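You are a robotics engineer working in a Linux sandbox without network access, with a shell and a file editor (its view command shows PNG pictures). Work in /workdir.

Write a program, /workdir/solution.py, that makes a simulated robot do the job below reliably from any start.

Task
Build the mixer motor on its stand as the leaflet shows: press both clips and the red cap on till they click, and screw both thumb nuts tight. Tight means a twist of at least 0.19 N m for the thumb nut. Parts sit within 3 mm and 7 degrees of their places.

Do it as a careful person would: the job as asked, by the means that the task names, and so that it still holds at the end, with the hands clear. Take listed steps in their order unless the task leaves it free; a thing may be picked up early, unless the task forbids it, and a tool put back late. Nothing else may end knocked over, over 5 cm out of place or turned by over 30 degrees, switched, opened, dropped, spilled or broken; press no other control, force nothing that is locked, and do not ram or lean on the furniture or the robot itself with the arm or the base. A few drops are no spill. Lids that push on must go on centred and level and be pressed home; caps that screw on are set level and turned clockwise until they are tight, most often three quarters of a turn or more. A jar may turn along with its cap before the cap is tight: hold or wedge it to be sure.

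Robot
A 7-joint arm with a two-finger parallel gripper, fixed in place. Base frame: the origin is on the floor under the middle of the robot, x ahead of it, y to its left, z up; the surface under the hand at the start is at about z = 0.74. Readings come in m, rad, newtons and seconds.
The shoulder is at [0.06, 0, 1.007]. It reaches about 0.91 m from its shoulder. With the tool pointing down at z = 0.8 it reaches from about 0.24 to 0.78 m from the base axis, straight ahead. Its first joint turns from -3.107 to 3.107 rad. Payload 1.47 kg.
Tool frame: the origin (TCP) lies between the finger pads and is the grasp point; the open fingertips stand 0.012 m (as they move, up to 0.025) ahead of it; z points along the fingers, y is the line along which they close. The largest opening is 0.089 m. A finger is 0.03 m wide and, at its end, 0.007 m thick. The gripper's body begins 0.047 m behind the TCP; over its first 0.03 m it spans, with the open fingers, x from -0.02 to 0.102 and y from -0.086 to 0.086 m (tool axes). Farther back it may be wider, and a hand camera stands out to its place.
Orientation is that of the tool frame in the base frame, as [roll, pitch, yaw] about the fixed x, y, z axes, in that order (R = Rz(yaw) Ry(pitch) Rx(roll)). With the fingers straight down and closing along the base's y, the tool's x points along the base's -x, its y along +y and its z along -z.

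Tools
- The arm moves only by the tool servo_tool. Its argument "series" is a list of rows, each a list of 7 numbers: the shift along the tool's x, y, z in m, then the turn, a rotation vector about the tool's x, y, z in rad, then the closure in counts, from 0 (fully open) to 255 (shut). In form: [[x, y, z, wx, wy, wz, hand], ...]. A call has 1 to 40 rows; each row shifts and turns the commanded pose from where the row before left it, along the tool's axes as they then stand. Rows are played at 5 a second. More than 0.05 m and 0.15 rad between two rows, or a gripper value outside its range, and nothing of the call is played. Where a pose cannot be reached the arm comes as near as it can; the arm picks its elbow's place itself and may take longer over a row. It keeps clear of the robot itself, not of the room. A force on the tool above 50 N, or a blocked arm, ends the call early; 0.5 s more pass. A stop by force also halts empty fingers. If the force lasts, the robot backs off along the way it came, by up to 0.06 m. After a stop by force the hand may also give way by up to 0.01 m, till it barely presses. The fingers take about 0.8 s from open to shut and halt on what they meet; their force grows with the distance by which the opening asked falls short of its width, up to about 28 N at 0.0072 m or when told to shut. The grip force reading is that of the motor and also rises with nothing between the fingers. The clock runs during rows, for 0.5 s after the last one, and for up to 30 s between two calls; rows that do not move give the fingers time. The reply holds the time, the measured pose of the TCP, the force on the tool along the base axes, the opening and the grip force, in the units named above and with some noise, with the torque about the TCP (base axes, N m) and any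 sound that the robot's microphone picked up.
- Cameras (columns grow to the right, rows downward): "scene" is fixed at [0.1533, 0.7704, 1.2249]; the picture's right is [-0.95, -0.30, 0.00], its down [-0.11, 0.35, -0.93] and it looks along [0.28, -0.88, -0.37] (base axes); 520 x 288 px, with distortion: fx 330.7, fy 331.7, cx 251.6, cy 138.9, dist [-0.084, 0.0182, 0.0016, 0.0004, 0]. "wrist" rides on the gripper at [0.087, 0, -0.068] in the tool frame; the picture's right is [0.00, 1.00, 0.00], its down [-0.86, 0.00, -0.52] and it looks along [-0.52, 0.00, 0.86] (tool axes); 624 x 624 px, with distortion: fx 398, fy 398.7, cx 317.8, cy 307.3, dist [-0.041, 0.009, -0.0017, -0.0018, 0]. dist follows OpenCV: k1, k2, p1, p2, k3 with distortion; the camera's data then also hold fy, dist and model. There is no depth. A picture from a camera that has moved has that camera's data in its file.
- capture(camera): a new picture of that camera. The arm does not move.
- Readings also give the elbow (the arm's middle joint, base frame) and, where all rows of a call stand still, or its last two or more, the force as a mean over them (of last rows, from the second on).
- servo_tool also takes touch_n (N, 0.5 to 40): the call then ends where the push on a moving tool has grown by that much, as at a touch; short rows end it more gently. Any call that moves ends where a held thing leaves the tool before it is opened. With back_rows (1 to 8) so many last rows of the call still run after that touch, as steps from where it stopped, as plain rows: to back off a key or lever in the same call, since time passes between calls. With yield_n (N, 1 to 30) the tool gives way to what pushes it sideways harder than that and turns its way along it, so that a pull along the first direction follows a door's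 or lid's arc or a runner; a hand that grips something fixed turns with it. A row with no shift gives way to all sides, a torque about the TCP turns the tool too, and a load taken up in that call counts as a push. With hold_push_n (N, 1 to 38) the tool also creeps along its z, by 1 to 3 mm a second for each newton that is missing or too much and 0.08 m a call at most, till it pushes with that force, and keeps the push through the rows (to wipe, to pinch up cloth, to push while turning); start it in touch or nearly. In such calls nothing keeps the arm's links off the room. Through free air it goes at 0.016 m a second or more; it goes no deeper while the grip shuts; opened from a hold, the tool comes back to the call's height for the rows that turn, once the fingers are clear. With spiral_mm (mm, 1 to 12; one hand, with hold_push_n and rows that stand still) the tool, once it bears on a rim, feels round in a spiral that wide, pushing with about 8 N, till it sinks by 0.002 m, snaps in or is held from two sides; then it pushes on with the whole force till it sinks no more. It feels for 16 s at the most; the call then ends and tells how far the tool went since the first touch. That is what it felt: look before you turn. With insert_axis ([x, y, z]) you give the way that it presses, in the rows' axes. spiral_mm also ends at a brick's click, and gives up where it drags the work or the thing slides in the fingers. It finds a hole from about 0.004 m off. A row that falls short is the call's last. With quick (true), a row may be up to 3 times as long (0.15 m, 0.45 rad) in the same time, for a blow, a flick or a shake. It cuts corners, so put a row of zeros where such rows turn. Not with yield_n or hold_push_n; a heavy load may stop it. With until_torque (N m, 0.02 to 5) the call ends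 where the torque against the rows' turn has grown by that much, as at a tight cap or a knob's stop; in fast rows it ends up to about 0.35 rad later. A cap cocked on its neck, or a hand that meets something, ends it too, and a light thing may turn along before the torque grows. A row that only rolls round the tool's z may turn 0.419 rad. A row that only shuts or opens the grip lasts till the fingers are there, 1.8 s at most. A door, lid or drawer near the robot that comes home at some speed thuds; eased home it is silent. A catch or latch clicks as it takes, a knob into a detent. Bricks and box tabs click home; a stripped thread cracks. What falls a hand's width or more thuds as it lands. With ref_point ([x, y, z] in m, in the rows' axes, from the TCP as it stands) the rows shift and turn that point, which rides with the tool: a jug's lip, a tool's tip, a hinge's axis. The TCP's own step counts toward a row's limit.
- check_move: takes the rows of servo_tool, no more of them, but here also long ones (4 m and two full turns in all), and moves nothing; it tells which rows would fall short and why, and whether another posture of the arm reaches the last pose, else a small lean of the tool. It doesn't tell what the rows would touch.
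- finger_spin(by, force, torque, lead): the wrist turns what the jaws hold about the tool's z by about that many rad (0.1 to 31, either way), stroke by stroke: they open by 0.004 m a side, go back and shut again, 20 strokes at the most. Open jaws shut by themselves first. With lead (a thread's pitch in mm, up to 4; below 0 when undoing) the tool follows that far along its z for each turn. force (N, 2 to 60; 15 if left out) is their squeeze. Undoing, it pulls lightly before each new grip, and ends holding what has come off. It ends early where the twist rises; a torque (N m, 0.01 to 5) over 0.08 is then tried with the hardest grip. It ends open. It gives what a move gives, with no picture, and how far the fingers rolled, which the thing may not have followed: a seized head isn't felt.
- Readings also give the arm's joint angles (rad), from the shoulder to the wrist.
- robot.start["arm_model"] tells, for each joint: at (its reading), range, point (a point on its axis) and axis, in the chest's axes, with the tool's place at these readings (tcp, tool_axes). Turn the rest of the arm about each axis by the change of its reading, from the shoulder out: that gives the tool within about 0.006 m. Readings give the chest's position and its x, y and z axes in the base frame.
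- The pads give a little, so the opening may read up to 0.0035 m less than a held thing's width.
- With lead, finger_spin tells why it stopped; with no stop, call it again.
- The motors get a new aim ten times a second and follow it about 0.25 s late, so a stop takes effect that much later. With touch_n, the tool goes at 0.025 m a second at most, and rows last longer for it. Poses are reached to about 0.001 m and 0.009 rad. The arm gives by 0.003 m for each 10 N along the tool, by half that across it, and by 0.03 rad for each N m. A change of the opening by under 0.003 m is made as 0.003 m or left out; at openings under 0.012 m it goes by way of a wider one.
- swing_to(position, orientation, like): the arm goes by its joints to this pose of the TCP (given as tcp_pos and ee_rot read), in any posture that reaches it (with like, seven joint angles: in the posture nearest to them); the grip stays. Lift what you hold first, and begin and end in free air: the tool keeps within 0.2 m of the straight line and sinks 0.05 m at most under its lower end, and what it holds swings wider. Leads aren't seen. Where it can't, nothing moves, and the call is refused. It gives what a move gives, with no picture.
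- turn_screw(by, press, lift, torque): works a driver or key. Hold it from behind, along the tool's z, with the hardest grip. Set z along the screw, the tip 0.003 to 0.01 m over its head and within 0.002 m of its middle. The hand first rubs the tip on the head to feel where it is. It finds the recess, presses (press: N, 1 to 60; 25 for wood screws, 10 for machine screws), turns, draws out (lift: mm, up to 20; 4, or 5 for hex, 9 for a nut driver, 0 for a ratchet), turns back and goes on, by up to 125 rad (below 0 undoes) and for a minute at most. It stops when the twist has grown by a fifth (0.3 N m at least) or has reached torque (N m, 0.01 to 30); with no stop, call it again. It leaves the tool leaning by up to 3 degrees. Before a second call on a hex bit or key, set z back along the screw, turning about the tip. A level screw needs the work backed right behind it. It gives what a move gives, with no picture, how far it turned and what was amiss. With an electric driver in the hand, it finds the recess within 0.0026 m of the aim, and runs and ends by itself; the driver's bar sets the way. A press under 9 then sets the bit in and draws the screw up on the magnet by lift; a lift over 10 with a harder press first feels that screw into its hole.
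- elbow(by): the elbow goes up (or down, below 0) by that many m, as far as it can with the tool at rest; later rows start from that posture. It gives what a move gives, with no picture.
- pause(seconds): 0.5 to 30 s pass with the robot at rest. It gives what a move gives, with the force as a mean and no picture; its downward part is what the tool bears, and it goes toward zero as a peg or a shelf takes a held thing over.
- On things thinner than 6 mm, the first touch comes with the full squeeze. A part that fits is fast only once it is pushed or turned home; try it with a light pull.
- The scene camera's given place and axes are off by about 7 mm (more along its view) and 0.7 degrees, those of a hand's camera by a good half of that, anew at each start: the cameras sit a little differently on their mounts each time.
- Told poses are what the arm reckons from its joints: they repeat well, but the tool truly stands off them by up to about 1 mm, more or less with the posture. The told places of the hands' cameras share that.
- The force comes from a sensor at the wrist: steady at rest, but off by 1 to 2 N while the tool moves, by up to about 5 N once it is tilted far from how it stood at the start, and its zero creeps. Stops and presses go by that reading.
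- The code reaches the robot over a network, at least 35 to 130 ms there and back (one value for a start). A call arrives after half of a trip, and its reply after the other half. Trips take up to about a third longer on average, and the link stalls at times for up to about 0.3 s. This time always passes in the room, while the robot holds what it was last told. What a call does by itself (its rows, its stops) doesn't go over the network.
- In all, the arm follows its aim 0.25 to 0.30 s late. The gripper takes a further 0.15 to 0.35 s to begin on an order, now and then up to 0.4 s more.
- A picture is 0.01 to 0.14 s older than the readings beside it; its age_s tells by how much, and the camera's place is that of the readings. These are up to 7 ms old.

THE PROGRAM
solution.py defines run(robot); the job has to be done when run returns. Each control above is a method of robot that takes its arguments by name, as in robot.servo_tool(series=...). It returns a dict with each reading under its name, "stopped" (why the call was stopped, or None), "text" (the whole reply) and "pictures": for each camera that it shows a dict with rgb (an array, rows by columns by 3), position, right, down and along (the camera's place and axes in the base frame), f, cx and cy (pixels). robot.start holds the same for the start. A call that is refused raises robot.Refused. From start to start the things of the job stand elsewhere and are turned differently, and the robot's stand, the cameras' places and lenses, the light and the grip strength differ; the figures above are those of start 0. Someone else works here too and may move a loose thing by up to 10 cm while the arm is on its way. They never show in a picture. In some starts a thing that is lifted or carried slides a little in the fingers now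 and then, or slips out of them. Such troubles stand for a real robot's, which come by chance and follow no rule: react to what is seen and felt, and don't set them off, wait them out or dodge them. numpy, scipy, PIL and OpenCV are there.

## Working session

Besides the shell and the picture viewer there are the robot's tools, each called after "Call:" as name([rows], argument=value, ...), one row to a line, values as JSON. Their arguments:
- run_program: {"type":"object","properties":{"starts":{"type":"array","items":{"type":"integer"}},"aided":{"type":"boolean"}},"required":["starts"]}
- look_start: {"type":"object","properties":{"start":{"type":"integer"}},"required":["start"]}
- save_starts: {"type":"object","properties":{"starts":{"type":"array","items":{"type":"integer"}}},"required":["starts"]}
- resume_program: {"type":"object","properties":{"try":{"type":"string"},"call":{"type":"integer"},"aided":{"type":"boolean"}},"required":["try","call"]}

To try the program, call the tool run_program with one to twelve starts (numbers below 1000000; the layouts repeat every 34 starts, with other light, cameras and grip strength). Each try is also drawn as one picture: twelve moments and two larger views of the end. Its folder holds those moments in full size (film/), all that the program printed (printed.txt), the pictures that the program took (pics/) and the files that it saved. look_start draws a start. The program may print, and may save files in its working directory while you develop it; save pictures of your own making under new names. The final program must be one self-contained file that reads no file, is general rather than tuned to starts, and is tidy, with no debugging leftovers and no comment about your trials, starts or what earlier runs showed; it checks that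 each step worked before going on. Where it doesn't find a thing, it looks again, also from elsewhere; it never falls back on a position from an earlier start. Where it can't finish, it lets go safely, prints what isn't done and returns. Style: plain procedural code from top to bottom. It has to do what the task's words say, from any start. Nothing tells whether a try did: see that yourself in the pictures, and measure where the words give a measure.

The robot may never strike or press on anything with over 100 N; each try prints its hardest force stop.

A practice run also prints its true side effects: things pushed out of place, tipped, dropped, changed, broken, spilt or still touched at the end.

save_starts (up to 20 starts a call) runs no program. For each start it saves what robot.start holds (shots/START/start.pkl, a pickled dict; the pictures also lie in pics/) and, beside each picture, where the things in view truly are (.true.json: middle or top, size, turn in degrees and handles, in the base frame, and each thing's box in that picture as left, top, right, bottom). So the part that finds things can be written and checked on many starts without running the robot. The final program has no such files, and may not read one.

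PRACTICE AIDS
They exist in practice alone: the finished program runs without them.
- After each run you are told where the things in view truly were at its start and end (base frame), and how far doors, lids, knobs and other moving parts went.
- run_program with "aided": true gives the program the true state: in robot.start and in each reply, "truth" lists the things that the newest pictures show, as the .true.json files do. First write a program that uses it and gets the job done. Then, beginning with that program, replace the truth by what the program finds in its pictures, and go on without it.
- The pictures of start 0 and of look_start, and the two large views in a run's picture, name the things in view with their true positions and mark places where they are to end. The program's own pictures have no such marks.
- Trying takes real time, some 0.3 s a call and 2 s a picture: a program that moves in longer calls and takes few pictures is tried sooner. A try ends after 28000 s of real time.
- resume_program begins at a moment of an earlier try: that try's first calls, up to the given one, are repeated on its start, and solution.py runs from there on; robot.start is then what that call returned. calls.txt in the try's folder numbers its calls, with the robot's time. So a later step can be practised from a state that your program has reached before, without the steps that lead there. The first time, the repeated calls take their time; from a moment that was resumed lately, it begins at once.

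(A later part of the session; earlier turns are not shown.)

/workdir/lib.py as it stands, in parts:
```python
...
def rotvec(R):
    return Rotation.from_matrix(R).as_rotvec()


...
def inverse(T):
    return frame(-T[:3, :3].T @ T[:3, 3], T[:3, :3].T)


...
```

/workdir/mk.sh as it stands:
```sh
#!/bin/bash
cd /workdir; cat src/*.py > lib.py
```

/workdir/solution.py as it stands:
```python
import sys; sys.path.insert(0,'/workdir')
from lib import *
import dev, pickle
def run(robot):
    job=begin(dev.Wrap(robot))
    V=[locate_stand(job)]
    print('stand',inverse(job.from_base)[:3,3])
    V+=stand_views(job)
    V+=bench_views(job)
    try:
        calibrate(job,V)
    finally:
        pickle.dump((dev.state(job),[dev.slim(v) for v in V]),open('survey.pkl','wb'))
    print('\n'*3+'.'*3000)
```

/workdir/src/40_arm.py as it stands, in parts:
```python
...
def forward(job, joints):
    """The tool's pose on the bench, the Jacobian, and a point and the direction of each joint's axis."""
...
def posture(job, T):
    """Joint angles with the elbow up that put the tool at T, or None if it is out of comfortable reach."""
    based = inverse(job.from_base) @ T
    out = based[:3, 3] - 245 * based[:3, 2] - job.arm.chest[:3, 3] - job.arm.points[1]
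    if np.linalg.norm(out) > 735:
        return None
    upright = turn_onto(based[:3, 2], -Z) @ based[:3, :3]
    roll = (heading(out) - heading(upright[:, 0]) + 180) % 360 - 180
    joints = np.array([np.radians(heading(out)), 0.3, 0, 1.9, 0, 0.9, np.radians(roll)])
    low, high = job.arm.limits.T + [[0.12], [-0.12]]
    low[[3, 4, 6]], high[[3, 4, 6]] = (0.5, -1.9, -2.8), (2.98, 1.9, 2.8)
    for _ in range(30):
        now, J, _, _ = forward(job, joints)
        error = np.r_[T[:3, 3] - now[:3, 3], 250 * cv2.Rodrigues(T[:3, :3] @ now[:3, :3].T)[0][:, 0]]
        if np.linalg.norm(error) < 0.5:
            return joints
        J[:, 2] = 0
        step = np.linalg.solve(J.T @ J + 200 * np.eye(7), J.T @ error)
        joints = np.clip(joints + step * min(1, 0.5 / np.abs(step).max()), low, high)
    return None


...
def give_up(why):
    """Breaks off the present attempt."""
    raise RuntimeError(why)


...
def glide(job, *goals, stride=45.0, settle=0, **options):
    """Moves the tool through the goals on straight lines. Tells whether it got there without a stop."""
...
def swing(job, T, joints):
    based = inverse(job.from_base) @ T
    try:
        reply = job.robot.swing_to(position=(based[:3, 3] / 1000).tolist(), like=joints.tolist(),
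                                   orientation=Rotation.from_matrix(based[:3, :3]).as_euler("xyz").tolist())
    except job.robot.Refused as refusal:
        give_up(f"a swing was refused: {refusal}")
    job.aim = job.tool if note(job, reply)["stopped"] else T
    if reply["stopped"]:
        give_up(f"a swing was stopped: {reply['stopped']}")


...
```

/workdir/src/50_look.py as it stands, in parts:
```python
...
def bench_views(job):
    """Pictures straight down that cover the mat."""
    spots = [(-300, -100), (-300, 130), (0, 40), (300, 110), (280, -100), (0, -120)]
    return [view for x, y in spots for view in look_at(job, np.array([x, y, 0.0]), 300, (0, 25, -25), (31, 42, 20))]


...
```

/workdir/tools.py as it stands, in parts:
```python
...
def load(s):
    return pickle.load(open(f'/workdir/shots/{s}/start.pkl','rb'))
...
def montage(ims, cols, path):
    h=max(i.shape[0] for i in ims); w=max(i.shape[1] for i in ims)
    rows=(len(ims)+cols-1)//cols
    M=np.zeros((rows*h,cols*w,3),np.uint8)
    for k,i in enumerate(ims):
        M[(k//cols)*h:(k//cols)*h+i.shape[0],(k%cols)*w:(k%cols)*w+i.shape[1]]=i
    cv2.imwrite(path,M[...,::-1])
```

```bash
cd /workdir && cat runs/008_start3/printed.txt | head -30; cat runs/008_start0/printed.txt | head -40 | cut -c1-250; cat tools.py measure.py
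```

```text
   [1] servo_tool 2  t=1.3 rt=1 p=[0.3613, 0.3376, 1.1296] F=[-0.1, 0.3, -0.3] w=0.0888 g=0.0 q=[0.827, -0.068, 0.014, 1.651, 0.002, 1.555, -2.299] 
   [2] swing_to   t=4.6 rt=4 p=[0.3677, 0.3446, 1.1369] F=[-0.1, -0.1, 0.1] w=0.0888 g=0.2 q=[0.822, -0.452, 0.016, 2.199, 0.014, 0.855, -0.01] 
   [3] capture
stand [508.23140022 176.55005682 739.79688954]
   [4] swing_to   t=7.3 rt=9 p=[0.5486, 0.1916, 0.9349] F=[-0.2, -0.3, 0.4] w=0.0888 g=0.0 q=[0.377, 0.209, -0.003, 1.876, 0.0, 1.054, -0.003] 
   [5] capture
   [6] swing_to   t=10.5 rt=13 p=[0.4864, 0.1975, 0.9385] F=[0.2, 0.1, 0.2] w=0.0888 g=0.0 q=[0.255, 0.058, 0.148, 2.053, 0.077, 1.07, -2.019] 
   [7] capture
   [8] swing_to   t=15.9 rt=18 p=[0.5066, 0.1463, 0.9384] F=[0.3, -0.2, 0.1] w=0.0888 g=0.0 q=[0.314, 0.058, 0.037, 2.053, -0.091, 1.072, 2.03] 
   [9] capture
   [10] swing_to   t=19.1 rt=24 p=[0.3883, 0.4466, 0.9368] F=[0.2, -0.2, -0.5] w=0.0888 g=0.0 q=[0.796, 0.045, 0.14, 2.314, -0.012, 0.241, 0.01] 
   [11] capture
   [12] swing_to   t=20.9 rt=27 p=[0.6123, 0.451, 0.9367] F=[0.1, -0.1, 0.0] w=0.0888 g=0.0 q=[0.712, 0.527, -0.031, 1.628, 0.024, 0.447, -0.016] 
   [13] capture
   [14] swing_to   t=22.8 rt=30 p=[0.5123, 0.1624, 0.9365] F=[0.1, 0.0, 0.0] w=0.0888 g=0.0 q=[0.356, -0.187, -0.01, 2.573, 0.024, 0.216, -0.028] 
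   [15] capture
   [16] swing_to   t=24.3 rt=33 p=[0.5784, -0.1174, 0.9366] F=[-0.1, -0.1, 0.4] w=0.0888 g=0.1 q=[0.028, -0.024, -0.251, 2.395, -0.01, 0.232, 0.003] 
   [17] capture
Traceback (most recent call last):
  File "/workdir/lib.py", line 575, in swing
    reply = job.robot.swing_to(position=(based[:3, 3] / 1000).tolist(), like=joints.tolist(),
  File "/workdir/dev.py", line 10, in call
    r=f(**k)
Refused: it found no way there; nothing moved
   [1] servo_tool 1  t=1.1 rt=1 p=[0.3653, 0.1399, 1.1301] F=[0.0, -0.1, 0.0] w=0.0888 g=0.2 q=[1.21, -0.56, -0.531, 1.997, -0.274, 1.639, -2.414] 
   [2] swing_to   t=4.6 rt=4 p=[0.4804, 0.1934, 1.1362] F=[0.1, 0.0, 0.3] w=0.0888 g=0.1 q=[0.438, -0.452, -0.005, 2.203, -0.003, 0.848, 0.002] 
   [3] capture
   [4] swing_to   t=8.1 rt=9 p=[0.5065, -0.1211, 1.1362] F=[-0.1, -0.1, 0.6] w=0.0888 g=0.0 q=[-0.253, -0.452, -0.009, 2.204, -0.007, 0.846, 0.003] 
   [5] capture
stand [ 551.50200496 -170.92970396  738.81432623]
   [6] swing_to   t=11.9 rt=15 p=[0.5913, -0.1844, 0.9343] F=[0.0, -0.1, 0.1] w=0.0888 g=0.0 q=[-0.29, 0.335, -0.051, 1.703, 0.021, 1.103, -0.014] 
   [7] capture
   [8] swing_to   t=15.2 rt=20 p=[0.5482, -0.1404, 0.9369] F=[0.0, -0.1, -0.2] w=0.0888 g=0.1 q=[-0.307, 0.18, -0.005, 1.901, 0.086, 1.098, -2.025] 
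   [9] capture
   [10] swing_to   t=20.8 rt=25 p=[0.5303, -0.1922, 0.9373] F=[0.0, 0.1, 0.0] w=0.0888 g=0.0 q=[-0.297, 0.18, -0.061, 1.902, -0.08, 1.096, 2.025] 
   [11] capture
   [12] swing_to   t=24.3 rt=30 p=[0.4142, 0.1177, 0.9353] F=[0.2, -0.2, 0.3] w=0.0888 g=0.0 q=[0.318, -0.618, 0.003, 2.915, 0.002, 0.302, 0.003] 
   [13] capture
   [14] swing_to   t=26.4 rt=33 p=[0.6441, 0.1211, 0.9358] F=[-0.1, 0.0, 0.1] w=0.0888 g=0.0 q=[0.25, 0.173, -0.045, 2.154, 0.007, 0.276, 0.0] 
   [15] capture
   [16] swing_to   t=28.8 rt=36 p=[0.5556, -0.1586, 0.9358] F=[-0.1, 0.0, 0.7] w=0.0888 g=0.2 q=[-0.3, -0.058, -0.009, 2.438, 0.0, 0.22, 0.003] 
   [17] capture
   [18] swing_to   t=30.9 rt=40 p=[0.6319, -0.4472, 0.936] F=[0.0, -0.1, 0.8] w=0.0888 g=0.1 q=[-0.654, 0.572, -0.012, 1.559, 0.012, 0.471, -0.007] 
   [19] capture
   [20] swing_to   t=32.8 rt=43 p=[0.4263, -0.4209, 0.9364] F=[-0.1, -0.2, 0.8] w=0.0888 g=0.2 q=[-0.74, 0.058, -0.113, 2.299, 0.017, 0.246, -0.014] 
   [21] capture
   [22] swing_to   t=35.4 rt=46 p=[0.397, -0.1551, 0.9361] F=[0.2, -0.4, 0.9] w=0.0888 g=0.0 q=[-0.442, -0.632, 0.014, 2.916, 0.026, 0.316, -0.019] 
   [23] capture



..........................................................................................................................................................................................................................................................
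import pickle, json, numpy as np, cv2
def load(s):
    return pickle.load(open(f'/workdir/shots/{s}/start.pkl','rb'))
def truth(s):
    a=json.load(open(f'/workdir/shots/{s}/pics/000_scene.true.json'))['things']
    b=json.load(open(f'/workdir/shots/{s}/pics/000_wrist.true.json'))['things']
    out=list(a)
    for t in b:
        if not any(t['centre']==u['centre'] for u in out): out.append(t)
    return out
def montage(ims, cols, path):
    h=max(i.shape[0] for i in ims); w=max(i.shape[1] for i in ims)
    rows=(len(ims)+cols-1)//cols
    M=np.zeros((rows*h,cols*w,3),np.uint8)
    for k,i in enumerate(ims):
        M[(k//cols)*h:(k//cols)*h+i.shape[0],(k%cols)*w:(k%cols)*w+i.shape[1]]=i
    cv2.imwrite(path,M[...,::-1])
from lib import *
from tools import *
def load_views(path,x):
    S=pickle.load(open(path,'rb')); out=[]
    for s in S:
        v=make_view(s); v.tag=s['tag']; v.read=s['read']
        if s['rgb'].shape[0]==624: v.pose=v.told@frame(x[:3],Rotation.from_rotvec(np.array(x[3:])*1e-3).as_matrix())
        out.append(v)
    return out
def overlay(v,items,centre=None,half=None,size=480,col=(255,0,255)):
    pts=[]
    for m,T in items:
        P,W=seen_edges(m,T,v); pts.append(project(v,apply(T,P)))
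    pts=np.vstack(pts)
    if centre is None: centre=(pts.min(0)+pts.max(0))/2
    if half is None: half=(pts.max(0)-pts.min(0)).max()/2+8
    k=size/(2*half); o=centre-half
    im=cv2.warpAffine(v.rgb,np.array([[k,0,-k*o[0]],[0,k,-k*o[1]]]),(size,size),flags=cv2.INTER_CUBIC)
    for p in (pts-o)*k: cv2.circle(im,(int(p[0]*16),int(p[1]*16)),12,col,-1,cv2.LINE_AA,4)
    return im
def carry(S0,S1,P):
    """moves sample points from solids S0 to solids S1"""
    D=np.array([np.abs(distance_to([s],P)) for s in S0]); out=P.copy()
    for i,((kind,a),(_,b)) in enumerate(zip(S0,S1)):
        if kind=='box': onedge=sum((np.abs(P[:,k,None]-np.array(a[2*k:2*k+2])).min(1)<1e-4)*1 for k in range(3))>=2
        else:
            r=np.hypot(P[:,0]-a[0],P[:,1]-a[1]); onedge=(np.abs(r-a[2])<1e-4)|(np.abs(r-a[3])<1e-4)
        m=(D[i]<1e-4)&onedge; Q=P[m].copy()
        Q[:,2]=b[4]+(Q[:,2]-a[4])/(a[5]-a[4])*(b[5]-b[4])
        if kind=='box':
            for k in (0,1): Q[:,k]=b[2*k]+(Q[:,k]-a[2*k])/(a[2*k+1]-a[2*k])*(b[2*k+1]-b[2*k])
        else:
            d=Q[:,:2]-a[:2]; r=np.linalg.norm(d,axis=1)
            Q[:,:2]=b[:2]+d/r[:,None]*np.where(np.abs(r-a[2])<1e-4,b[2],b[3])[:,None]
        out[m]=Q
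    return out
def fitparams(fn,par,T,views,slack=(5,5,0.001,0.001,0.001,5),reaches=(5,4,3,3,2,2,2,2),step=1.0,viewslack=0.4,pslack=2.0):
    par=dict(par); keys=list(par); n=len(keys); sh=np.zeros((len(views),2))
    for reach in reaches:
        S0=fn(**par); m=shape(S0,step); rows=[]
        for vi,v in enumerate(views):
            P,W=seen_edges(m,T,v)
            if not len(P): continue
            J,off,sure=edge_equations(v,T,P,W,reach)
            Jp=np.zeros((len(P),n)); Jv=np.zeros((len(P),2*len(views)))
            for k,key in enumerate(keys):
                Q=carry(S0,fn(**{**par,key:par[key]+0.01}),P)
                Jp[:,k]=(((Q-P)@T[:3,:3].T)*J[:,:3]).sum(1)*100
            Jv[:,2*vi:2*vi+2]=-J[:,:3]@v.pose[:3,:2]
            rows.append((np.c_[J,Jp,Jv],off,sure))
        J,off,sure=(np.concatenate(c) for c in zip(*rows))
        pr=np.diag(3/np.r_[slack,[pslack]*n,[viewslack]*(2*len(views))]**2); s=np.zeros(J.shape[1])
        mv=np.r_[np.zeros(6+n),sh.ravel()]
        for w in (0.6,0.4,0.3):
            wt=sure/(1+((off-J@s)/(w*reach))**2)**2
            s=np.linalg.solve(J.T*wt@J+pr,J.T*wt@off-pr@mv)
        T=nudged(T,s[:6]); d=s[6+n:].reshape(-1,2); sh+=d
        for v,e in zip(views,d): v.pose=shifted(v.pose,v.pose[:3,:2]@e)
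        for k,key in enumerate(keys): par[key]+=s[6+k]
    sd=np.sqrt(np.diag(np.linalg.inv(J.T*wt@J+pr)))
    print({k:(round(float(v),1) if sd[6+i]<0.5 else f'{v:.1f}?') for i,(k,v) in enumerate(par.items())},T[:3,3].round(1),round(heading(T[:3,0]),1),'viewshift',np.abs(sh).max().round(2))
    return par,T,shape(fn(**par),step*1.5)
def tri(views,pix):
    A=np.zeros((3,3));b=np.zeros(3)
    for v,p in zip(views,pix):
        d=unit(on_level(v,[p],0)[0]-v.pose[:3,3]); M=np.eye(3)-np.outer(d,d); A+=M;b+=M@v.pose[:3,3]
    return np.linalg.solve(A,b)
X0=[-0.25,-0.92,1.19,8.66,6.58,-2.48]; X1=[-1.16,1.13,2.88,-6.23,4.21,0.72]
```

```bash
cd /workdir && mkdir -p tmp && cat > t3.py <<'E'
from lib import *; from tools import *; import dev, pickle
st,V=pickle.load(open('runs/008_start0/survey.pkl','rb')); V=[dev.fat(v) for v in V]
print(st['mount_error'][:3,3], rotvec(st['mount_error'][:3,:3])*1000, inverse(st['from_base'])[:3,3], st['mount'])
montage([v.rgb for v in V[4:]],3,'tmp/a.png')
E
python3 t3.py
```

```text
[-0.66947364 -1.9596622   0.29324993] [ 5.80548482  8.02955013 -1.77408307] [ 555.28970795 -175.19140235  740.68349912] [[ 7.71695564e-04 -8.56290668e-01 -5.16493655e-01  8.67156816e+01]
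 [ 9.99999460e-01  1.02002380e-03 -1.96985404e-04  1.72329470e-01]
 [ 6.95512582e-04 -5.16493224e-01  8.56290993e-01 -6.83193105e+01]
 [ 0.00000000e+00  0.00000000e+00  0.00000000e+00  1.00000000e+00]]
```

View /workdir/tmp/a.png

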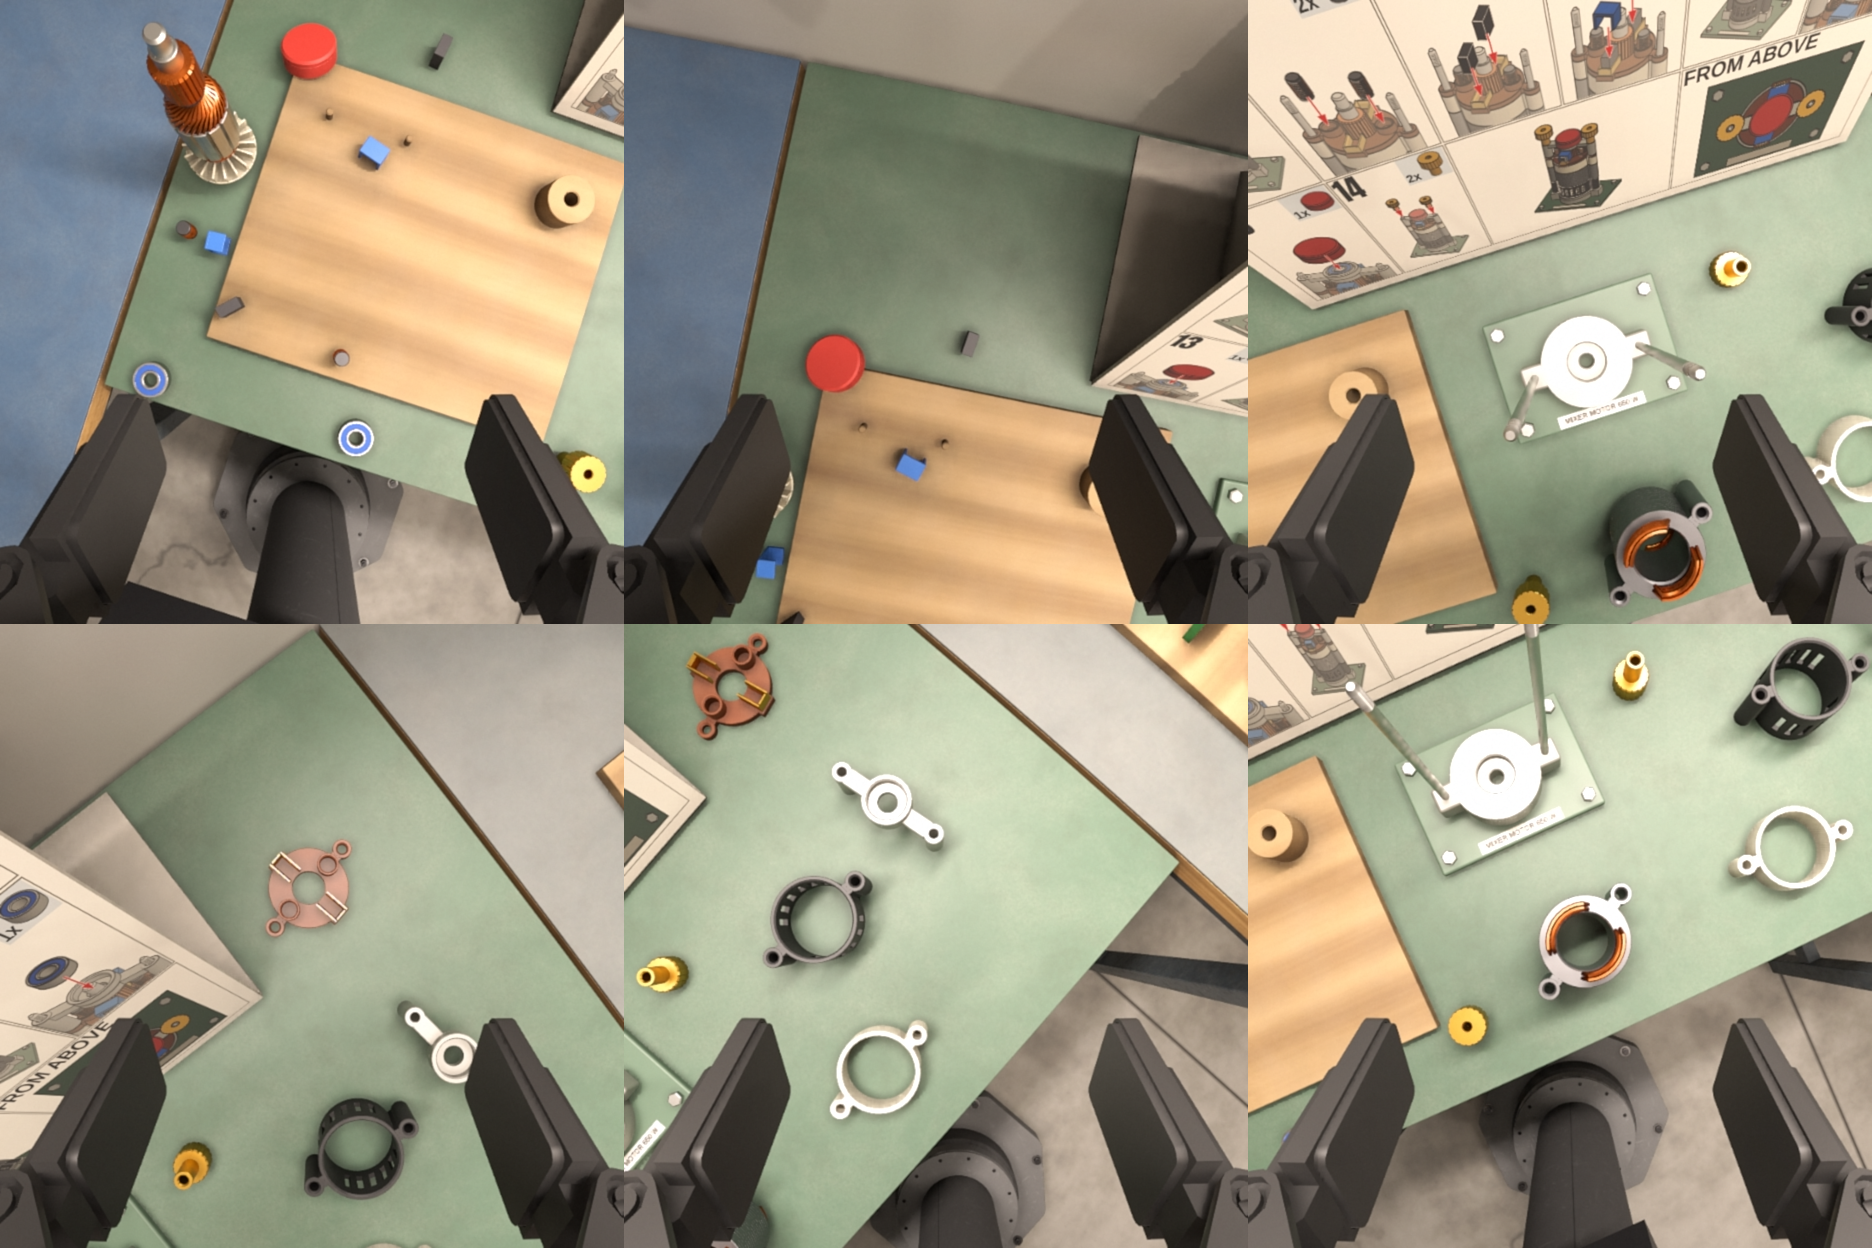

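```bash
cd /workdir && python3 - <<'E'
import re
s=open('src/40_arm.py').read()
s=s.replace("(0.5, -1.9, -2.8), (2.98, 1.9, 2.8)","(0.5, -1.9, -2.8), (2.9, 1.9, 2.8)")
s=s.replace('''    except job.robot.Refused as refusal:
        give_up(f"a swing was refused: {refusal}")
''','''    except job.robot.Refused:
        way = np.linspace(job.joints, joints, 3 + int(np.abs(joints - job.joints).max() * 5))[1:-1]
        return glide(job, *[forward(job, q)[0] for q in way], T) or give_up(job.reply["stopped"])
''')
open('src/40_arm.py','w').write(s)
s=open('src/50_look.py').read()
s=s.replace("300, (0, 25, -25), (31, 42, 20))","300, (0,), (22, 10, 35, 0, 45))")
s=s.replace('''    """Pictures straight down that cover the mat."""
    spots = [(-300, -100), (-300, 130), (0, 40), (300, 110), (280, -100), (0, -120)]''','''    """Pictures from above that cover the mat."""
    spots = [(-290, -130), (-300, 100), (-60, 0), (280, 90), (280, -130), (0, -150)]''')
open('src/50_look.py','w').write(s)
E
./mk.sh; sed -i "s/print('\\\\n'\*3+'.'\*3000)/print(' '*3000+'.')/" solution.py; tail -3 solution.py
```

```text
    finally:
        pickle.dump((dev.state(job),[dev.slim(v) for v in V]),open('survey.pkl','wb'))
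    print(' '*3000+'.')
```

Call:
run_program(starts=[1,7,10,11,15,16,21,25,26,30,31,32])

```text
start 1: the program ran to its end; ended at 29 s after 21 calls; force stops 0; side effects: none; picture: runs/009_start1/film.png
truly, at the start (base frame, m): motor bearing middle [0.281, 0.351, 0.753], turned -137.0 degrees; motor bearing middle [0.337, 0.488, 0.751], turned -42.0 degrees; mixer armature middle [0.276, 0.175, 0.81], turned -55.0 degrees; air baffle middle [0.415, 0.118, 0.755], turned -105.0 degrees; wound stator middle [0.644, 0.023, 0.767], turned 0.0 degrees; insulating collar middle [0.731, -0.112, 0.749], turned -172.0 degrees; brush plate middle [0.474, 0.005, 0.746], turned 85.0 degrees; motor brush middle [0.515, 0.033, 0.744], turned -48.0 degrees; copper choke middle [0.446, 0.465, 0.749], turned 51.0 degrees; motor brush middle [0.198, 0.456, 0.748], turned 127.0 degrees; copper choke middle [0.132, 0.333, 0.749], turned -162.0 degrees; bearing bridge middle [0.815, 0.003, 0.757], turned -99.0 degrees; brush clip middle [0.262, 0.522, 0.746], turned -46.0 degrees; thumb nut middle [0.486, 0.285, 0.754], turned -159.0 degrees; brush clip middle [0.579, 0.092, 0.746], turned -107.0 degrees; thumb nut middle [0.218, 0.404, 0.763], turned -105.0 degrees
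truly, at the end (base frame, m): motor bearing middle [0.281, 0.351, 0.753], turned -137.0 degrees; motor bearing middle [0.337, 0.488, 0.751], turned -42.0 degrees; mixer armature middle [0.276, 0.175, 0.81], turned -55.0 degrees; air baffle middle [0.415, 0.118, 0.755], turned -105.0 degrees; wound stator middle [0.644, 0.023, 0.767], turned 0.0 degrees; brush plate middle [0.474, 0.005, 0.746], turned 85.0 degrees; motor brush middle [0.515, 0.033, 0.744], turned -48.0 degrees; motor brush middle [0.198, 0.456, 0.748], turned 127.0 degrees; copper choke middle [0.132, 0.333, 0.749], turned -162.0 degrees; bearing bridge middle [0.815, 0.003, 0.757], turned -99.0 degrees; brush clip middle [0.262, 0.522, 0.746], turned -46.0 degrees; thumb nut middle [0.486, 0.285, 0.754], turned -159.0 degrees; brush clip middle [0.579, 0.092, 0.746], turned -107.0 degrees; thumb nut middle [0.218, 0.404, 0.763], turned -105.0 degrees; bearing cap middle [0.384, 0.22, 0.754], turned -26.0 degrees; motor parts board middle [0.318, 0.346, 0.753], turned -45.0 degrees
                                                                                                                                                                                                                                                                                                                                                                                                                                                                                                                                                                                                                                                                                                                                                                                                                                                                                                                                                                                                                                                                                                                                                                                                                                                                                                                                                                                  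                                                                                                                                                                                                                                                                                                                                                                                                                                                                                                                                                                                                                                                                                                                                                                                                                                                                                                                                                                                                                                                                                                                                                                                                                .

start 7: the program ran to its end; ended at 32 s after 21 calls; force stops 0; side effects: none; picture: runs/009_start7/film.png
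truly, at the start (base frame, m): motor bearing middle [0.382, 0.263, 0.744], turned 122.0 degrees; motor bearing middle [0.39, 0.334, 0.75], turned -78.0 degrees; mixer armature middle [0.089, 0.475, 0.81], turned -123.0 degrees; air baffle middle [0.41, 0.138, 0.755], turned -118.0 degrees; wound stator middle [0.551, 0.236, 0.767], turned 49.0 degrees; insulating collar middle [0.684, 0.051, 0.749], turned -67.0 degrees; brush plate middle [0.587, 0.117, 0.746], turned 32.0 degrees; motor brush middle [0.44, 0.291, 0.754], turned 13.0 degrees; copper choke middle [0.347, 0.412, 0.758], turned 66.0 degrees; motor brush middle [0.144, 0.621, 0.748], turned 164.0 degrees; bearing bridge middle [0.767, 0.178, 0.757], turned 99.0 degrees; brush clip middle [0.451, 0.438, 0.746], turned -140.0 degrees; thumb nut middle [0.353, 0.549, 0.754], turned -78.0 degrees; brush clip middle [0.137, 0.511, 0.755], turned -89.0 degrees; thumb nut middle [0.048, 0.527, 0.754], turned 160.0 degrees; bearing cap middle [0.53, 0.32, 0.75], turned -53.0 degrees
truly, at the end (base frame, m): motor bearing middle [0.382, 0.263, 0.744], turned 122.0 degrees; motor bearing middle [0.39, 0.334, 0.75], turned -78.0 degrees; air baffle middle [0.41, 0.138, 0.755], turned -118.0 degrees; wound stator middle [0.551, 0.236, 0.767], turned 49.0 degrees; insulating collar middle [0.684, 0.051, 0.749], turned -67.0 degrees; brush plate middle [0.587, 0.117, 0.746], turned 32.0 degrees; motor brush middle [0.44, 0.291, 0.754], turned 13.0 degrees; copper choke middle [0.347, 0.412, 0.758], turned 66.0 degrees; bearing bridge middle [0.767, 0.178, 0.757], turned 99.0 degrees; brush clip middle [0.451, 0.438, 0.746], turned -140.0 degrees; thumb nut middle [0.353, 0.549, 0.754], turned -78.0 degrees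; bearing cap middle [0.53, 0.32, 0.75], turned -53.0 degrees; motor parts board middle [0.247, 0.488, 0.753], turned -45.0 degrees; motor leaflet middle [0.586, 0.477, 0.873], turned -45.0 degrees
                                                                                                                                                                                                                                                                                                                                                                                                                                                                                                                                                                                                                                                                                                                                                                                                                                                                                                                                                                                                                                                                                                                                                                                                                                                                                                                                                                                                                                                                                                                                                                                                                                                                                                                                                                                                                                                                                                                                                                                                                                                                                                                                                                                                                                                                                          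                                                                                                                                                                                                                                                                                                        .

start 10: the program ran to its end; ended at 35 s after 23 calls; force stops 0; side effects: none; picture: runs/009_start10/film.png
truly, at the start (base frame, m): motor bearing middle [0.33, 0.431, 0.753], turned 72.0 degrees; motor bearing middle [0.269, 0.252, 0.744], turned -117.0 degrees; mixer armature middle [0.622, 0.195, 0.81], turned -140.0 degrees; air baffle middle [0.464, 0.14, 0.755], turned -128.0 degrees; wound stator middle [0.564, 0.084, 0.767], turned 45.0 degrees; insulating collar middle [0.681, -0.067, 0.749], turned -29.0 degrees; brush plate middle [0.797, -0.001, 0.746], turned 42.0 degrees; motor brush middle [0.171, 0.367, 0.748], turned 56.0 degrees; copper choke middle [0.421, 0.387, 0.758], turned -141.0 degrees; motor brush middle [0.457, 0.521, 0.748], turned -113.0 degrees; copper choke middle [0.203, 0.342, 0.749], turned 52.0 degrees; bearing bridge middle [0.722, 0.078, 0.757], turned -158.0 degrees; brush clip middle [0.197, 0.485, 0.746], turned 126.0 degrees; thumb nut middle [0.434, 0.259, 0.754], turned 161.0 degrees; brush clip middle [0.377, 0.199, 0.749], turned 1.0 degrees; thumb nut middle [0.526, 0.331, 0.754], turned 0.0 degrees
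truly, at the end (base frame, m): motor bearing middle [0.33, 0.431, 0.753], turned 72.0 degrees; motor bearing middle [0.269, 0.252, 0.744], turned -117.0 degrees; mixer armature middle [0.622, 0.195, 0.81], turned -140.0 degrees; air baffle middle [0.464, 0.14, 0.755], turned -128.0 degrees; wound stator middle [0.564, 0.084, 0.767], turned 45.0 degrees; insulating collar middle [0.681, -0.067, 0.749], turned -29.0 degrees; brush plate middle [0.797, -0.001, 0.746], turned 42.0 degrees; bearing bridge middle [0.722, 0.078, 0.757], turned -158.0 degrees; thumb nut middle [0.434, 0.259, 0.754], turned 161.0 degrees; brush clip middle [0.377, 0.199, 0.749], turned 1.0 degrees; thumb nut middle [0.526, 0.331, 0.754], turned 0.0 degrees; bearing cap middle [0.444, 0.616, 0.747], turned -159.0 degrees; motor parts board middle [0.354, 0.382, 0.753], turned -45.0 degrees; motor leaflet middle [0.699, 0.353, 0.873], turned -45.0 degrees
                                                                                                                                                                                                                                                                                                                                                                                                                                                                                                                                                                                                                                                                                                                                                                                                                                                                                                                                                                                                                                                                                                                                                                                                                                                                                                                                                                                                                                                                                                              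                                                                                                                                                                                                                                                                                                                                                                                                                                                                                                                                                                                                                                                                                                                                                                                                                                                                                                                                                                                                                                                                                    .

start 11: the program ran to its end; ended at 32 s after 21 calls; force stops 0; side effects: none; picture: runs/009_start11/film.png
truly, at the start (base frame, m): motor bearing middle [0.509, 0.281, 0.75], turned 9.0 degrees; motor bearing middle [0.5, 0.12, 0.744], turned 149.0 degrees; mixer armature middle [0.481, 0.593, 0.81], turned -161.0 degrees; air baffle middle [0.565, 0.024, 0.755], turned -38.0 degrees; wound stator middle [0.673, 0.067, 0.767], turned -18.0 degrees; insulating collar middle [0.733, -0.112, 0.749], turned 106.0 degrees; brush plate middle [0.854, -0.042, 0.746], turned -31.0 degrees; motor brush middle [0.575, 0.107, 0.748], turned 7.0 degrees; copper choke middle [0.267, 0.458, 0.749], turned 4.0 degrees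; motor brush middle [0.54, 0.271, 0.748], turned 43.0 degrees; copper choke middle [0.463, 0.274, 0.758], turned -162.0 degrees; bearing bridge middle [0.931, 0.038, 0.757], turned 152.0 degrees; brush clip middle [0.547, 0.439, 0.746], turned -12.0 degrees; thumb nut middle [0.464, 0.195, 0.754], turned 66.0 degrees; thumb nut middle [0.313, 0.352, 0.763], turned -32.0 degrees; bearing cap middle [0.397, 0.413, 0.756], turned 90.0 degrees
truly, at the end (base frame, m): motor bearing middle [0.509, 0.281, 0.75], turned 9.0 degrees; motor bearing middle [0.5, 0.12, 0.744], turned 149.0 degrees; mixer armature middle [0.481, 0.593, 0.81], turned -161.0 degrees; air baffle middle [0.565, 0.024, 0.755], turned -38.0 degrees; wound stator middle [0.673, 0.067, 0.767], turned -18.0 degrees; insulating collar middle [0.733, -0.112, 0.749], turned 106.0 degrees; brush plate middle [0.854, -0.042, 0.746], turned -31.0 degrees; motor brush middle [0.575, 0.107, 0.748], turned 7.0 degrees; motor brush middle [0.54, 0.271, 0.748], turned 43.0 degrees; copper choke middle [0.463, 0.274, 0.758], turned -162.0 degrees; bearing bridge middle [0.931, 0.038, 0.757], turned 152.0 degrees; thumb nut middle [0.464, 0.195, 0.754], turned 66.0 degrees; bearing cap middle [0.397, 0.413, 0.756], turned 90.0 degrees; motor parts board middle [0.369, 0.334, 0.753], turned -46.0 degrees; motor leaflet middle [0.772, 0.275, 0.873], turned -43.0 degrees
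                                                                                                                                                                                                                                                                                                                                                                                                                                                                                                                                                                                                                                                                                                                                                                                                                                                                                                                                                                                                                                                                                                                                                                                                                                                                                                                                                                                                                                                                                                                                                                                                                                                                                                                                                                                                                                                                                                                                                                                                                                                                                                                                                                                                                                                                                                                                                                                                                                                                                                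                                                                                                  .

start 15: the program ran to its end; ended at 29 s after 21 calls; force stops 0; side effects: none; picture: runs/009_start15/film.png
truly, at the start (base frame, m): motor bearing middle [0.222, 0.235, 0.744], turned 117.0 degrees; motor bearing middle [0.379, 0.158, 0.744], turned -173.0 degrees; mixer armature middle [0.585, 0.276, 0.793], turned -150.0 degrees; air baffle middle [0.621, -0.031, 0.755], turned 47.0 degrees; wound stator middle [0.44, 0.102, 0.767], turned -112.0 degrees; insulating collar middle [0.659, -0.135, 0.749], turned 176.0 degrees; brush plate middle [0.791, -0.022, 0.746], turned 3.0 degrees; motor brush middle [0.44, 0.446, 0.748], turned 134.0 degrees; copper choke middle [0.4, 0.197, 0.749], turned 75.0 degrees; motor brush middle [0.441, 0.26, 0.748], turned 79.0 degrees; bearing bridge middle [0.556, 0.048, 0.757], turned 105.0 degrees; brush clip middle [0.462, 0.227, 0.752], turned 28.0 degrees; thumb nut middle [0.106, 0.353, 0.754], turned -21.0 degrees; thumb nut middle [0.262, 0.409, 0.763], turned 15.0 degrees; bearing cap middle [0.19, 0.35, 0.756], turned 12.0 degrees
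truly, at the end (base frame, m): motor bearing middle [0.222, 0.235, 0.744], turned 117.0 degrees; motor bearing middle [0.379, 0.158, 0.744], turned -173.0 degrees; mixer armature middle [0.585, 0.276, 0.793], turned -150.0 degrees; air baffle middle [0.621, -0.031, 0.755], turned 47.0 degrees; wound stator middle [0.44, 0.102, 0.767], turned -112.0 degrees; insulating collar middle [0.659, -0.135, 0.749], turned 176.0 degrees; brush plate middle [0.791, -0.022, 0.746], turned 3.0 degrees; copper choke middle [0.4, 0.197, 0.749], turned 75.0 degrees; motor brush middle [0.441, 0.26, 0.748], turned 79.0 degrees; bearing bridge middle [0.556, 0.048, 0.757], turned 105.0 degrees; brush clip middle [0.462, 0.227, 0.752], turned 28.0 degrees; thumb nut middle [0.106, 0.353, 0.754], turned -21.0 degrees; thumb nut middle [0.262, 0.409, 0.763], turned 15.0 degrees; bearing cap middle [0.19, 0.35, 0.756], turned 12.0 degrees; motor parts board middle [0.318, 0.346, 0.753], turned -45.0 degrees; motor leaflet middle [0.671, 0.324, 0.873], turned -45.0 degrees
                                                                                                                                                                                                                                                                                                                                                                                                                                                                                                                                                                                                                                                                                                                                                                                                                                                                                                                                                                                                                                                                                                                                                                                                                                                                                                                                                                                  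                                                                                                                                                                                                                                                                                                                                                                                                                                                                                                                                                                                                                                                                                                                                                                                                                                                                                                                                                                                                                                                                                                                                                                                                                .

start 16: the program ran to its end; ended at 29 s after 21 calls; force stops 0; side effects: none; picture: runs/009_start16/film.png
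truly, at the start (base frame, m): motor bearing middle [0.419, -0.129, 0.75], turned 8.0 degrees; motor bearing middle [0.372, -0.051, 0.744], turned 146.0 degrees; mixer armature middle [0.299, -0.086, 0.81], turned -84.0 degrees; air baffle middle [0.31, -0.204, 0.755], turned 103.0 degrees; wound stator middle [0.452, -0.234, 0.767], turned -47.0 degrees; insulating collar middle [0.466, -0.428, 0.749], turned 120.0 degrees; brush plate middle [0.588, -0.436, 0.746], turned -178.0 degrees; motor brush middle [0.447, 0.005, 0.744], turned 171.0 degrees; copper choke middle [0.449, 0.148, 0.758], turned -168.0 degrees; motor brush middle [0.359, 0.33, 0.748], turned 169.0 degrees; copper choke middle [0.469, 0.243, 0.758], turned 101.0 degrees; bearing bridge middle [0.618, -0.367, 0.757], turned -178.0 degrees; brush clip middle [0.577, 0.163, 0.746], turned -10.0 degrees; thumb nut middle [0.359, 0.136, 0.763], turned -132.0 degrees; brush clip middle [0.508, -0.008, 0.746], turned -84.0 degrees; thumb nut middle [0.487, 0.349, 0.754], turned 166.0 degrees
truly, at the end (base frame, m): motor bearing middle [0.419, -0.129, 0.75], turned 8.0 degrees; motor bearing middle [0.372, -0.051, 0.744], turned 146.0 degrees; mixer armature middle [0.299, -0.086, 0.81], turned -84.0 degrees; air baffle middle [0.31, -0.204, 0.755], turned 103.0 degrees; wound stator middle [0.452, -0.234, 0.767], turned -47.0 degrees; insulating collar middle [0.466, -0.428, 0.749], turned 120.0 degrees; brush plate middle [0.588, -0.436, 0.746], turned -178.0 degrees; motor brush middle [0.447, 0.005, 0.744], turned 171.0 degrees; copper choke middle [0.449, 0.148, 0.758], turned -168.0 degrees; motor brush middle [0.359, 0.33, 0.748], turned 169.0 degrees; copper choke middle [0.469, 0.243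, 0.758], turned 101.0 degrees; bearing bridge middle [0.618, -0.367, 0.757], turned -178.0 degrees; brush clip middle [0.577, 0.163, 0.746], turned -10.0 degrees; thumb nut middle [0.359, 0.136, 0.763], turned -132.0 degrees; brush clip middle [0.508, -0.008, 0.746], turned -84.0 degrees; thumb nut middle [0.487, 0.349, 0.754], turned 166.0 degrees
                                                                                                                                                                                                                                                                                                                                                                                                                                                                                                                                                                                                                                                                                                                                                                                                                                                                                                                                                                                                                                                                                                                                                                                                                                                                                                                                                                                                                                                                                                                                                                                                                                                                                                                                                                                                                                                                                                                                                                                                                                                                                                                                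                                                                                                                                                                                                                                                                                                                                                                                                                                                                  .

start 21: the program ran to its end; ended at 40 s after 25 calls; force stops 0; side effects: none; picture: runs/009_start21/film.png
truly, at the start (base frame, m): motor bearing middle [0.179, 0.351, 0.744], turned -21.0 degrees; motor bearing middle [0.334, 0.339, 0.753], turned 160.0 degrees; mixer armature middle [0.436, 0.397, 0.819], turned -177.0 degrees; air baffle middle [0.495, 0.101, 0.755], turned 51.0 degrees; wound stator middle [0.625, 0.156, 0.767], turned -6.0 degrees; insulating collar middle [0.646, -0.076, 0.749], turned 58.0 degrees; brush plate middle [0.739, -0.027, 0.746], turned -42.0 degrees; motor brush middle [0.285, 0.559, 0.748], turned 83.0 degrees; motor brush middle [0.47, 0.189, 0.748], turned 35.0 degrees; bearing bridge middle [0.685, 0.063, 0.757], turned -153.0 degrees; brush clip middle [0.398, 0.2, 0.746], turned 113.0 degrees; thumb nut middle [0.211, 0.454, 0.754], turned 130.0 degrees; brush clip middle [0.394, 0.153, 0.746], turned 50.0 degrees; thumb nut middle [0.482, 0.309, 0.758], turned 171.0 degrees; bearing cap middle [0.464, 0.553, 0.747], turned -34.0 degrees
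truly, at the end (base frame, m): motor bearing middle [0.179, 0.351, 0.744], turned -21.0 degrees; motor bearing middle [0.334, 0.339, 0.753], turned 160.0 degrees; mixer armature middle [0.436, 0.397, 0.819], turned -177.0 degrees; air baffle middle [0.495, 0.101, 0.755], turned 51.0 degrees; wound stator middle [0.625, 0.156, 0.767], turned -6.0 degrees; insulating collar middle [0.646, -0.076, 0.749], turned 58.0 degrees; brush plate middle [0.739, -0.027, 0.746], turned -42.0 degrees; motor brush middle [0.285, 0.559, 0.748], turned 83.0 degrees; motor brush middle [0.47, 0.189, 0.748], turned 35.0 degrees; bearing bridge middle [0.685, 0.063, 0.757], turned -153.0 degrees; brush clip middle [0.398, 0.2, 0.746], turned 113.0 degrees; thumb nut middle [0.211, 0.454, 0.754], turned 130.0 degrees; brush clip middle [0.394, 0.153, 0.746], turned 50.0 degrees; thumb nut middle [0.482, 0.309, 0.758], turned 171.0 degrees; bearing cap middle [0.464, 0.553, 0.747], turned -34.0 degrees; motor parts board middle [0.354, 0.382, 0.753], turned -45.0 degrees
                                                                                                                                                                                                                                                                                                                                                                                                                                                                                                                                                                                                                                                                                                                                                                                                                                                                                                                                                                                                                                                                                                                                                                                                                                                                                                                                                                                   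                                                                                                                                                                                                                                                                                                                                                                                                                                                                                                                                                                                                                                                                                                                                                                                                                                                                                                                                                                                                                                                                                                                                                                                                               .

start 25: the program ran to its end; ended at 29 s after 21 calls; force stops 0; side effects: none; picture: runs/009_start25/film.png
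truly, at the start (base frame, m): motor bearing middle [0.297, 0.332, 0.744], turned 67.0 degrees; motor bearing middle [0.49, 0.282, 0.748], turned 109.0 degrees; mixer armature middle [0.331, 0.669, 0.81], turned 4.0 degrees; air baffle middle [0.397, 0.225, 0.755], turned -24.0 degrees; wound stator middle [0.595, 0.188, 0.767], turned 155.0 degrees; insulating collar middle [0.537, -0.003, 0.749], turned 28.0 degrees; brush plate middle [0.501, 0.13, 0.746], turned 45.0 degrees; motor brush middle [0.341, 0.354, 0.748], turned -132.0 degrees; copper choke middle [0.217, 0.515, 0.758], turned -98.0 degrees; motor brush middle [0.211, 0.665, 0.748], turned 36.0 degrees; copper choke middle [0.131, 0.402, 0.749], turned -26.0 degrees; bearing bridge middle [0.746, 0.13, 0.757], turned 115.0 degrees; brush clip middle [0.394, 0.367, 0.752], turned -66.0 degrees; thumb nut middle [0.335, 0.287, 0.754], turned -20.0 degrees; brush clip middle [0.356, 0.321, 0.746], turned 134.0 degrees; thumb nut middle [0.475, 0.371, 0.76], turned 108.0 degrees
truly, at the end (base frame, m): motor bearing middle [0.297, 0.332, 0.744], turned 67.0 degrees; motor bearing middle [0.49, 0.282, 0.748], turned 109.0 degrees; mixer armature middle [0.331, 0.669, 0.81], turned 4.0 degrees; air baffle middle [0.397, 0.225, 0.755], turned -24.0 degrees; wound stator middle [0.595, 0.188, 0.767], turned 155.0 degrees; insulating collar middle [0.537, -0.003, 0.749], turned 28.0 degrees; brush plate middle [0.501, 0.13, 0.746], turned 45.0 degrees; motor brush middle [0.341, 0.354, 0.748], turned -132.0 degrees; copper choke middle [0.217, 0.515, 0.758], turned -98.0 degrees; motor brush middle [0.211, 0.665, 0.748], turned 36.0 degrees; copper choke middle [0.131, 0.402, 0.749], turned -26.0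 degrees; bearing bridge middle [0.746, 0.13, 0.757], turned 115.0 degrees; brush clip middle [0.394, 0.367, 0.752], turned -66.0 degrees; thumb nut middle [0.335, 0.287, 0.754], turned -20.0 degrees; brush clip middle [0.356, 0.321, 0.746], turned 134.0 degrees; thumb nut middle [0.475, 0.371, 0.76], turned 108.0 degrees
                                                                                                                                                                                                                                                                                                                                                                                                                                                                                                                                                                                                                                                                                                                                                                                                                                                                                                                                                                                                                                                                                                                                                                                                                                                                                                                                                                                                                                                                                                                                                                                                                                                                                                                                                                                                                                                                                                                                                                                                                                                                                                                                                            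                                                                                                                                                                                                                                                                                                                                                                                                                                      .

start 26: the program ran to its end; ended at 31 s after 21 calls; force stops 0; side effects: none; picture: runs/009_start26/film.png
truly, at the start (base frame, m): motor bearing middle [0.366, 0.537, 0.749], turned -87.0 degrees; motor bearing middle [0.419, 0.18, 0.744], turned -138.0 degrees; mixer armature middle [0.489, 0.262, 0.816], turned -40.0 degrees; air baffle middle [0.58, 0.032, 0.755], turned -43.0 degrees; wound stator middle [0.647, 0.155, 0.767], turned 33.0 degrees; insulating collar middle [0.708, 0.091, 0.749], turned 45.0 degrees; brush plate middle [0.72, -0.059, 0.746], turned -82.0 degrees; motor brush middle [0.234, 0.337, 0.748], turned -134.0 degrees; copper choke middle [0.253, 0.303, 0.745], turned 136.0 degrees; motor brush middle [0.226, 0.411, 0.757], turned -72.0 degrees; copper choke middle [0.274, 0.346, 0.758], turned -68.0 degrees; bearing bridge middle [0.807, 0.045, 0.757], turned 143.0 degrees; brush clip middle [0.142, 0.377, 0.746], turned 14.0 degrees; thumb nut middle [0.536, 0.364, 0.754], turned -113.0 degrees; brush clip middle [0.468, 0.076, 0.746], turned -128.0 degrees; thumb nut middle [0.334, 0.484, 0.763], turned -132.0 degrees
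truly, at the end (base frame, m): motor bearing middle [0.366, 0.537, 0.749], turned -87.0 degrees; motor bearing middle [0.419, 0.18, 0.744], turned -138.0 degrees; mixer armature middle [0.489, 0.262, 0.816], turned -40.0 degrees; air baffle middle [0.58, 0.032, 0.755], turned -43.0 degrees; wound stator middle [0.647, 0.155, 0.767], turned 33.0 degrees; insulating collar middle [0.708, 0.091, 0.749], turned 45.0 degrees; brush plate middle [0.72, -0.059, 0.746], turned -82.0 degrees; motor brush middle [0.234, 0.337, 0.748], turned -134.0 degrees; copper choke middle [0.253, 0.303, 0.745], turned 136.0 degrees; motor brush middle [0.226, 0.411, 0.757], turned -72.0 degrees; copper choke middle [0.274, 0.346, 0.758], turned -68.0 degrees; bearing bridge middle [0.807, 0.045, 0.757], turned 143.0 degrees; brush clip middle [0.142, 0.377, 0.746], turned 14.0 degrees; thumb nut middle [0.536, 0.364, 0.754], turned -113.0 degrees; brush clip middle [0.468, 0.076, 0.746], turned -128.0 degrees; thumb nut middle [0.334, 0.484, 0.763], turned -132.0 degrees
                                                                                                                                                                                                                                                                                                                                                                                                                                                                                                                                                                                                                                                                                                                                                                                                                                                                                                                                                                                                                                                                                                                                                                                                                                                                                                                                                                                  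                                                                                                                                                                                                                                                                                                                                                                                                                                                                                                                                                                                                                                                                                                                                                                                                                                                                                                                                                                                                                                                                                                                                                                                                                .

start 30: the program ran to its end; ended at 32 s after 23 calls; force stops 0; side effects: none; picture: runs/009_start30/film.png
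truly, at the start (base frame, m): motor bearing middle [0.601, 0.259, 0.748], turned -61.0 degrees; motor bearing middle [0.301, 0.322, 0.753], turned 115.0 degrees; mixer armature middle [0.462, 0.316, 0.81], turned 20.0 degrees; air baffle middle [0.522, 0.076, 0.755], turned 11.0 degrees; wound stator middle [0.625, 0.121, 0.767], turned -46.0 degrees; insulating collar middle [0.656, -0.061, 0.749], turned 87.0 degrees; brush plate middle [0.746, 0.011, 0.746], turned -30.0 degrees; motor brush middle [0.36, 0.577, 0.748], turned 130.0 degrees; copper choke middle [0.366, 0.305, 0.745], turned 42.0 degrees; motor brush middle [0.299, 0.508, 0.757], turned -55.0 degrees; copper choke middle [0.243, 0.514, 0.758], turned 124.0 degrees; bearing bridge middle [0.869, 0.096, 0.757], turned -105.0 degrees; brush clip middle [0.19, 0.469, 0.755], turned -110.0 degrees; thumb nut middle [0.23, 0.394, 0.763], turned 155.0 degrees; brush clip middle [0.127, 0.411, 0.746], turned -94.0 degrees; thumb nut middle [0.328, 0.45, 0.763], turned -21.0 degrees
truly, at the end (base frame, m): motor bearing middle [0.601, 0.259, 0.748], turned -61.0 degrees; motor bearing middle [0.301, 0.322, 0.753], turned 115.0 degrees; mixer armature middle [0.462, 0.316, 0.81], turned 20.0 degrees; air baffle middle [0.522, 0.076, 0.755], turned 11.0 degrees; wound stator middle [0.625, 0.121, 0.767], turned -46.0 degrees; insulating collar middle [0.656, -0.061, 0.749], turned 87.0 degrees; brush plate middle [0.746, 0.011, 0.746], turned -30.0 degrees; copper choke middle [0.366, 0.305, 0.745], turned 42.0 degrees; motor brush middle [0.299, 0.508, 0.757], turned -55.0 degrees; bearing bridge middle [0.869, 0.096, 0.757], turned -105.0 degrees; brush clip middle [0.19, 0.469, 0.755], turned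 -110.0 degrees; thumb nut middle [0.23, 0.394, 0.763], turned 155.0 degrees; brush clip middle [0.127, 0.411, 0.746], turned -94.0 degrees; thumb nut middle [0.328, 0.45, 0.763], turned -21.0 degrees; bearing cap middle [0.371, 0.215, 0.747], turned 179.0 degrees; motor parts board middle [0.293, 0.428, 0.753], turned -47.0 degrees
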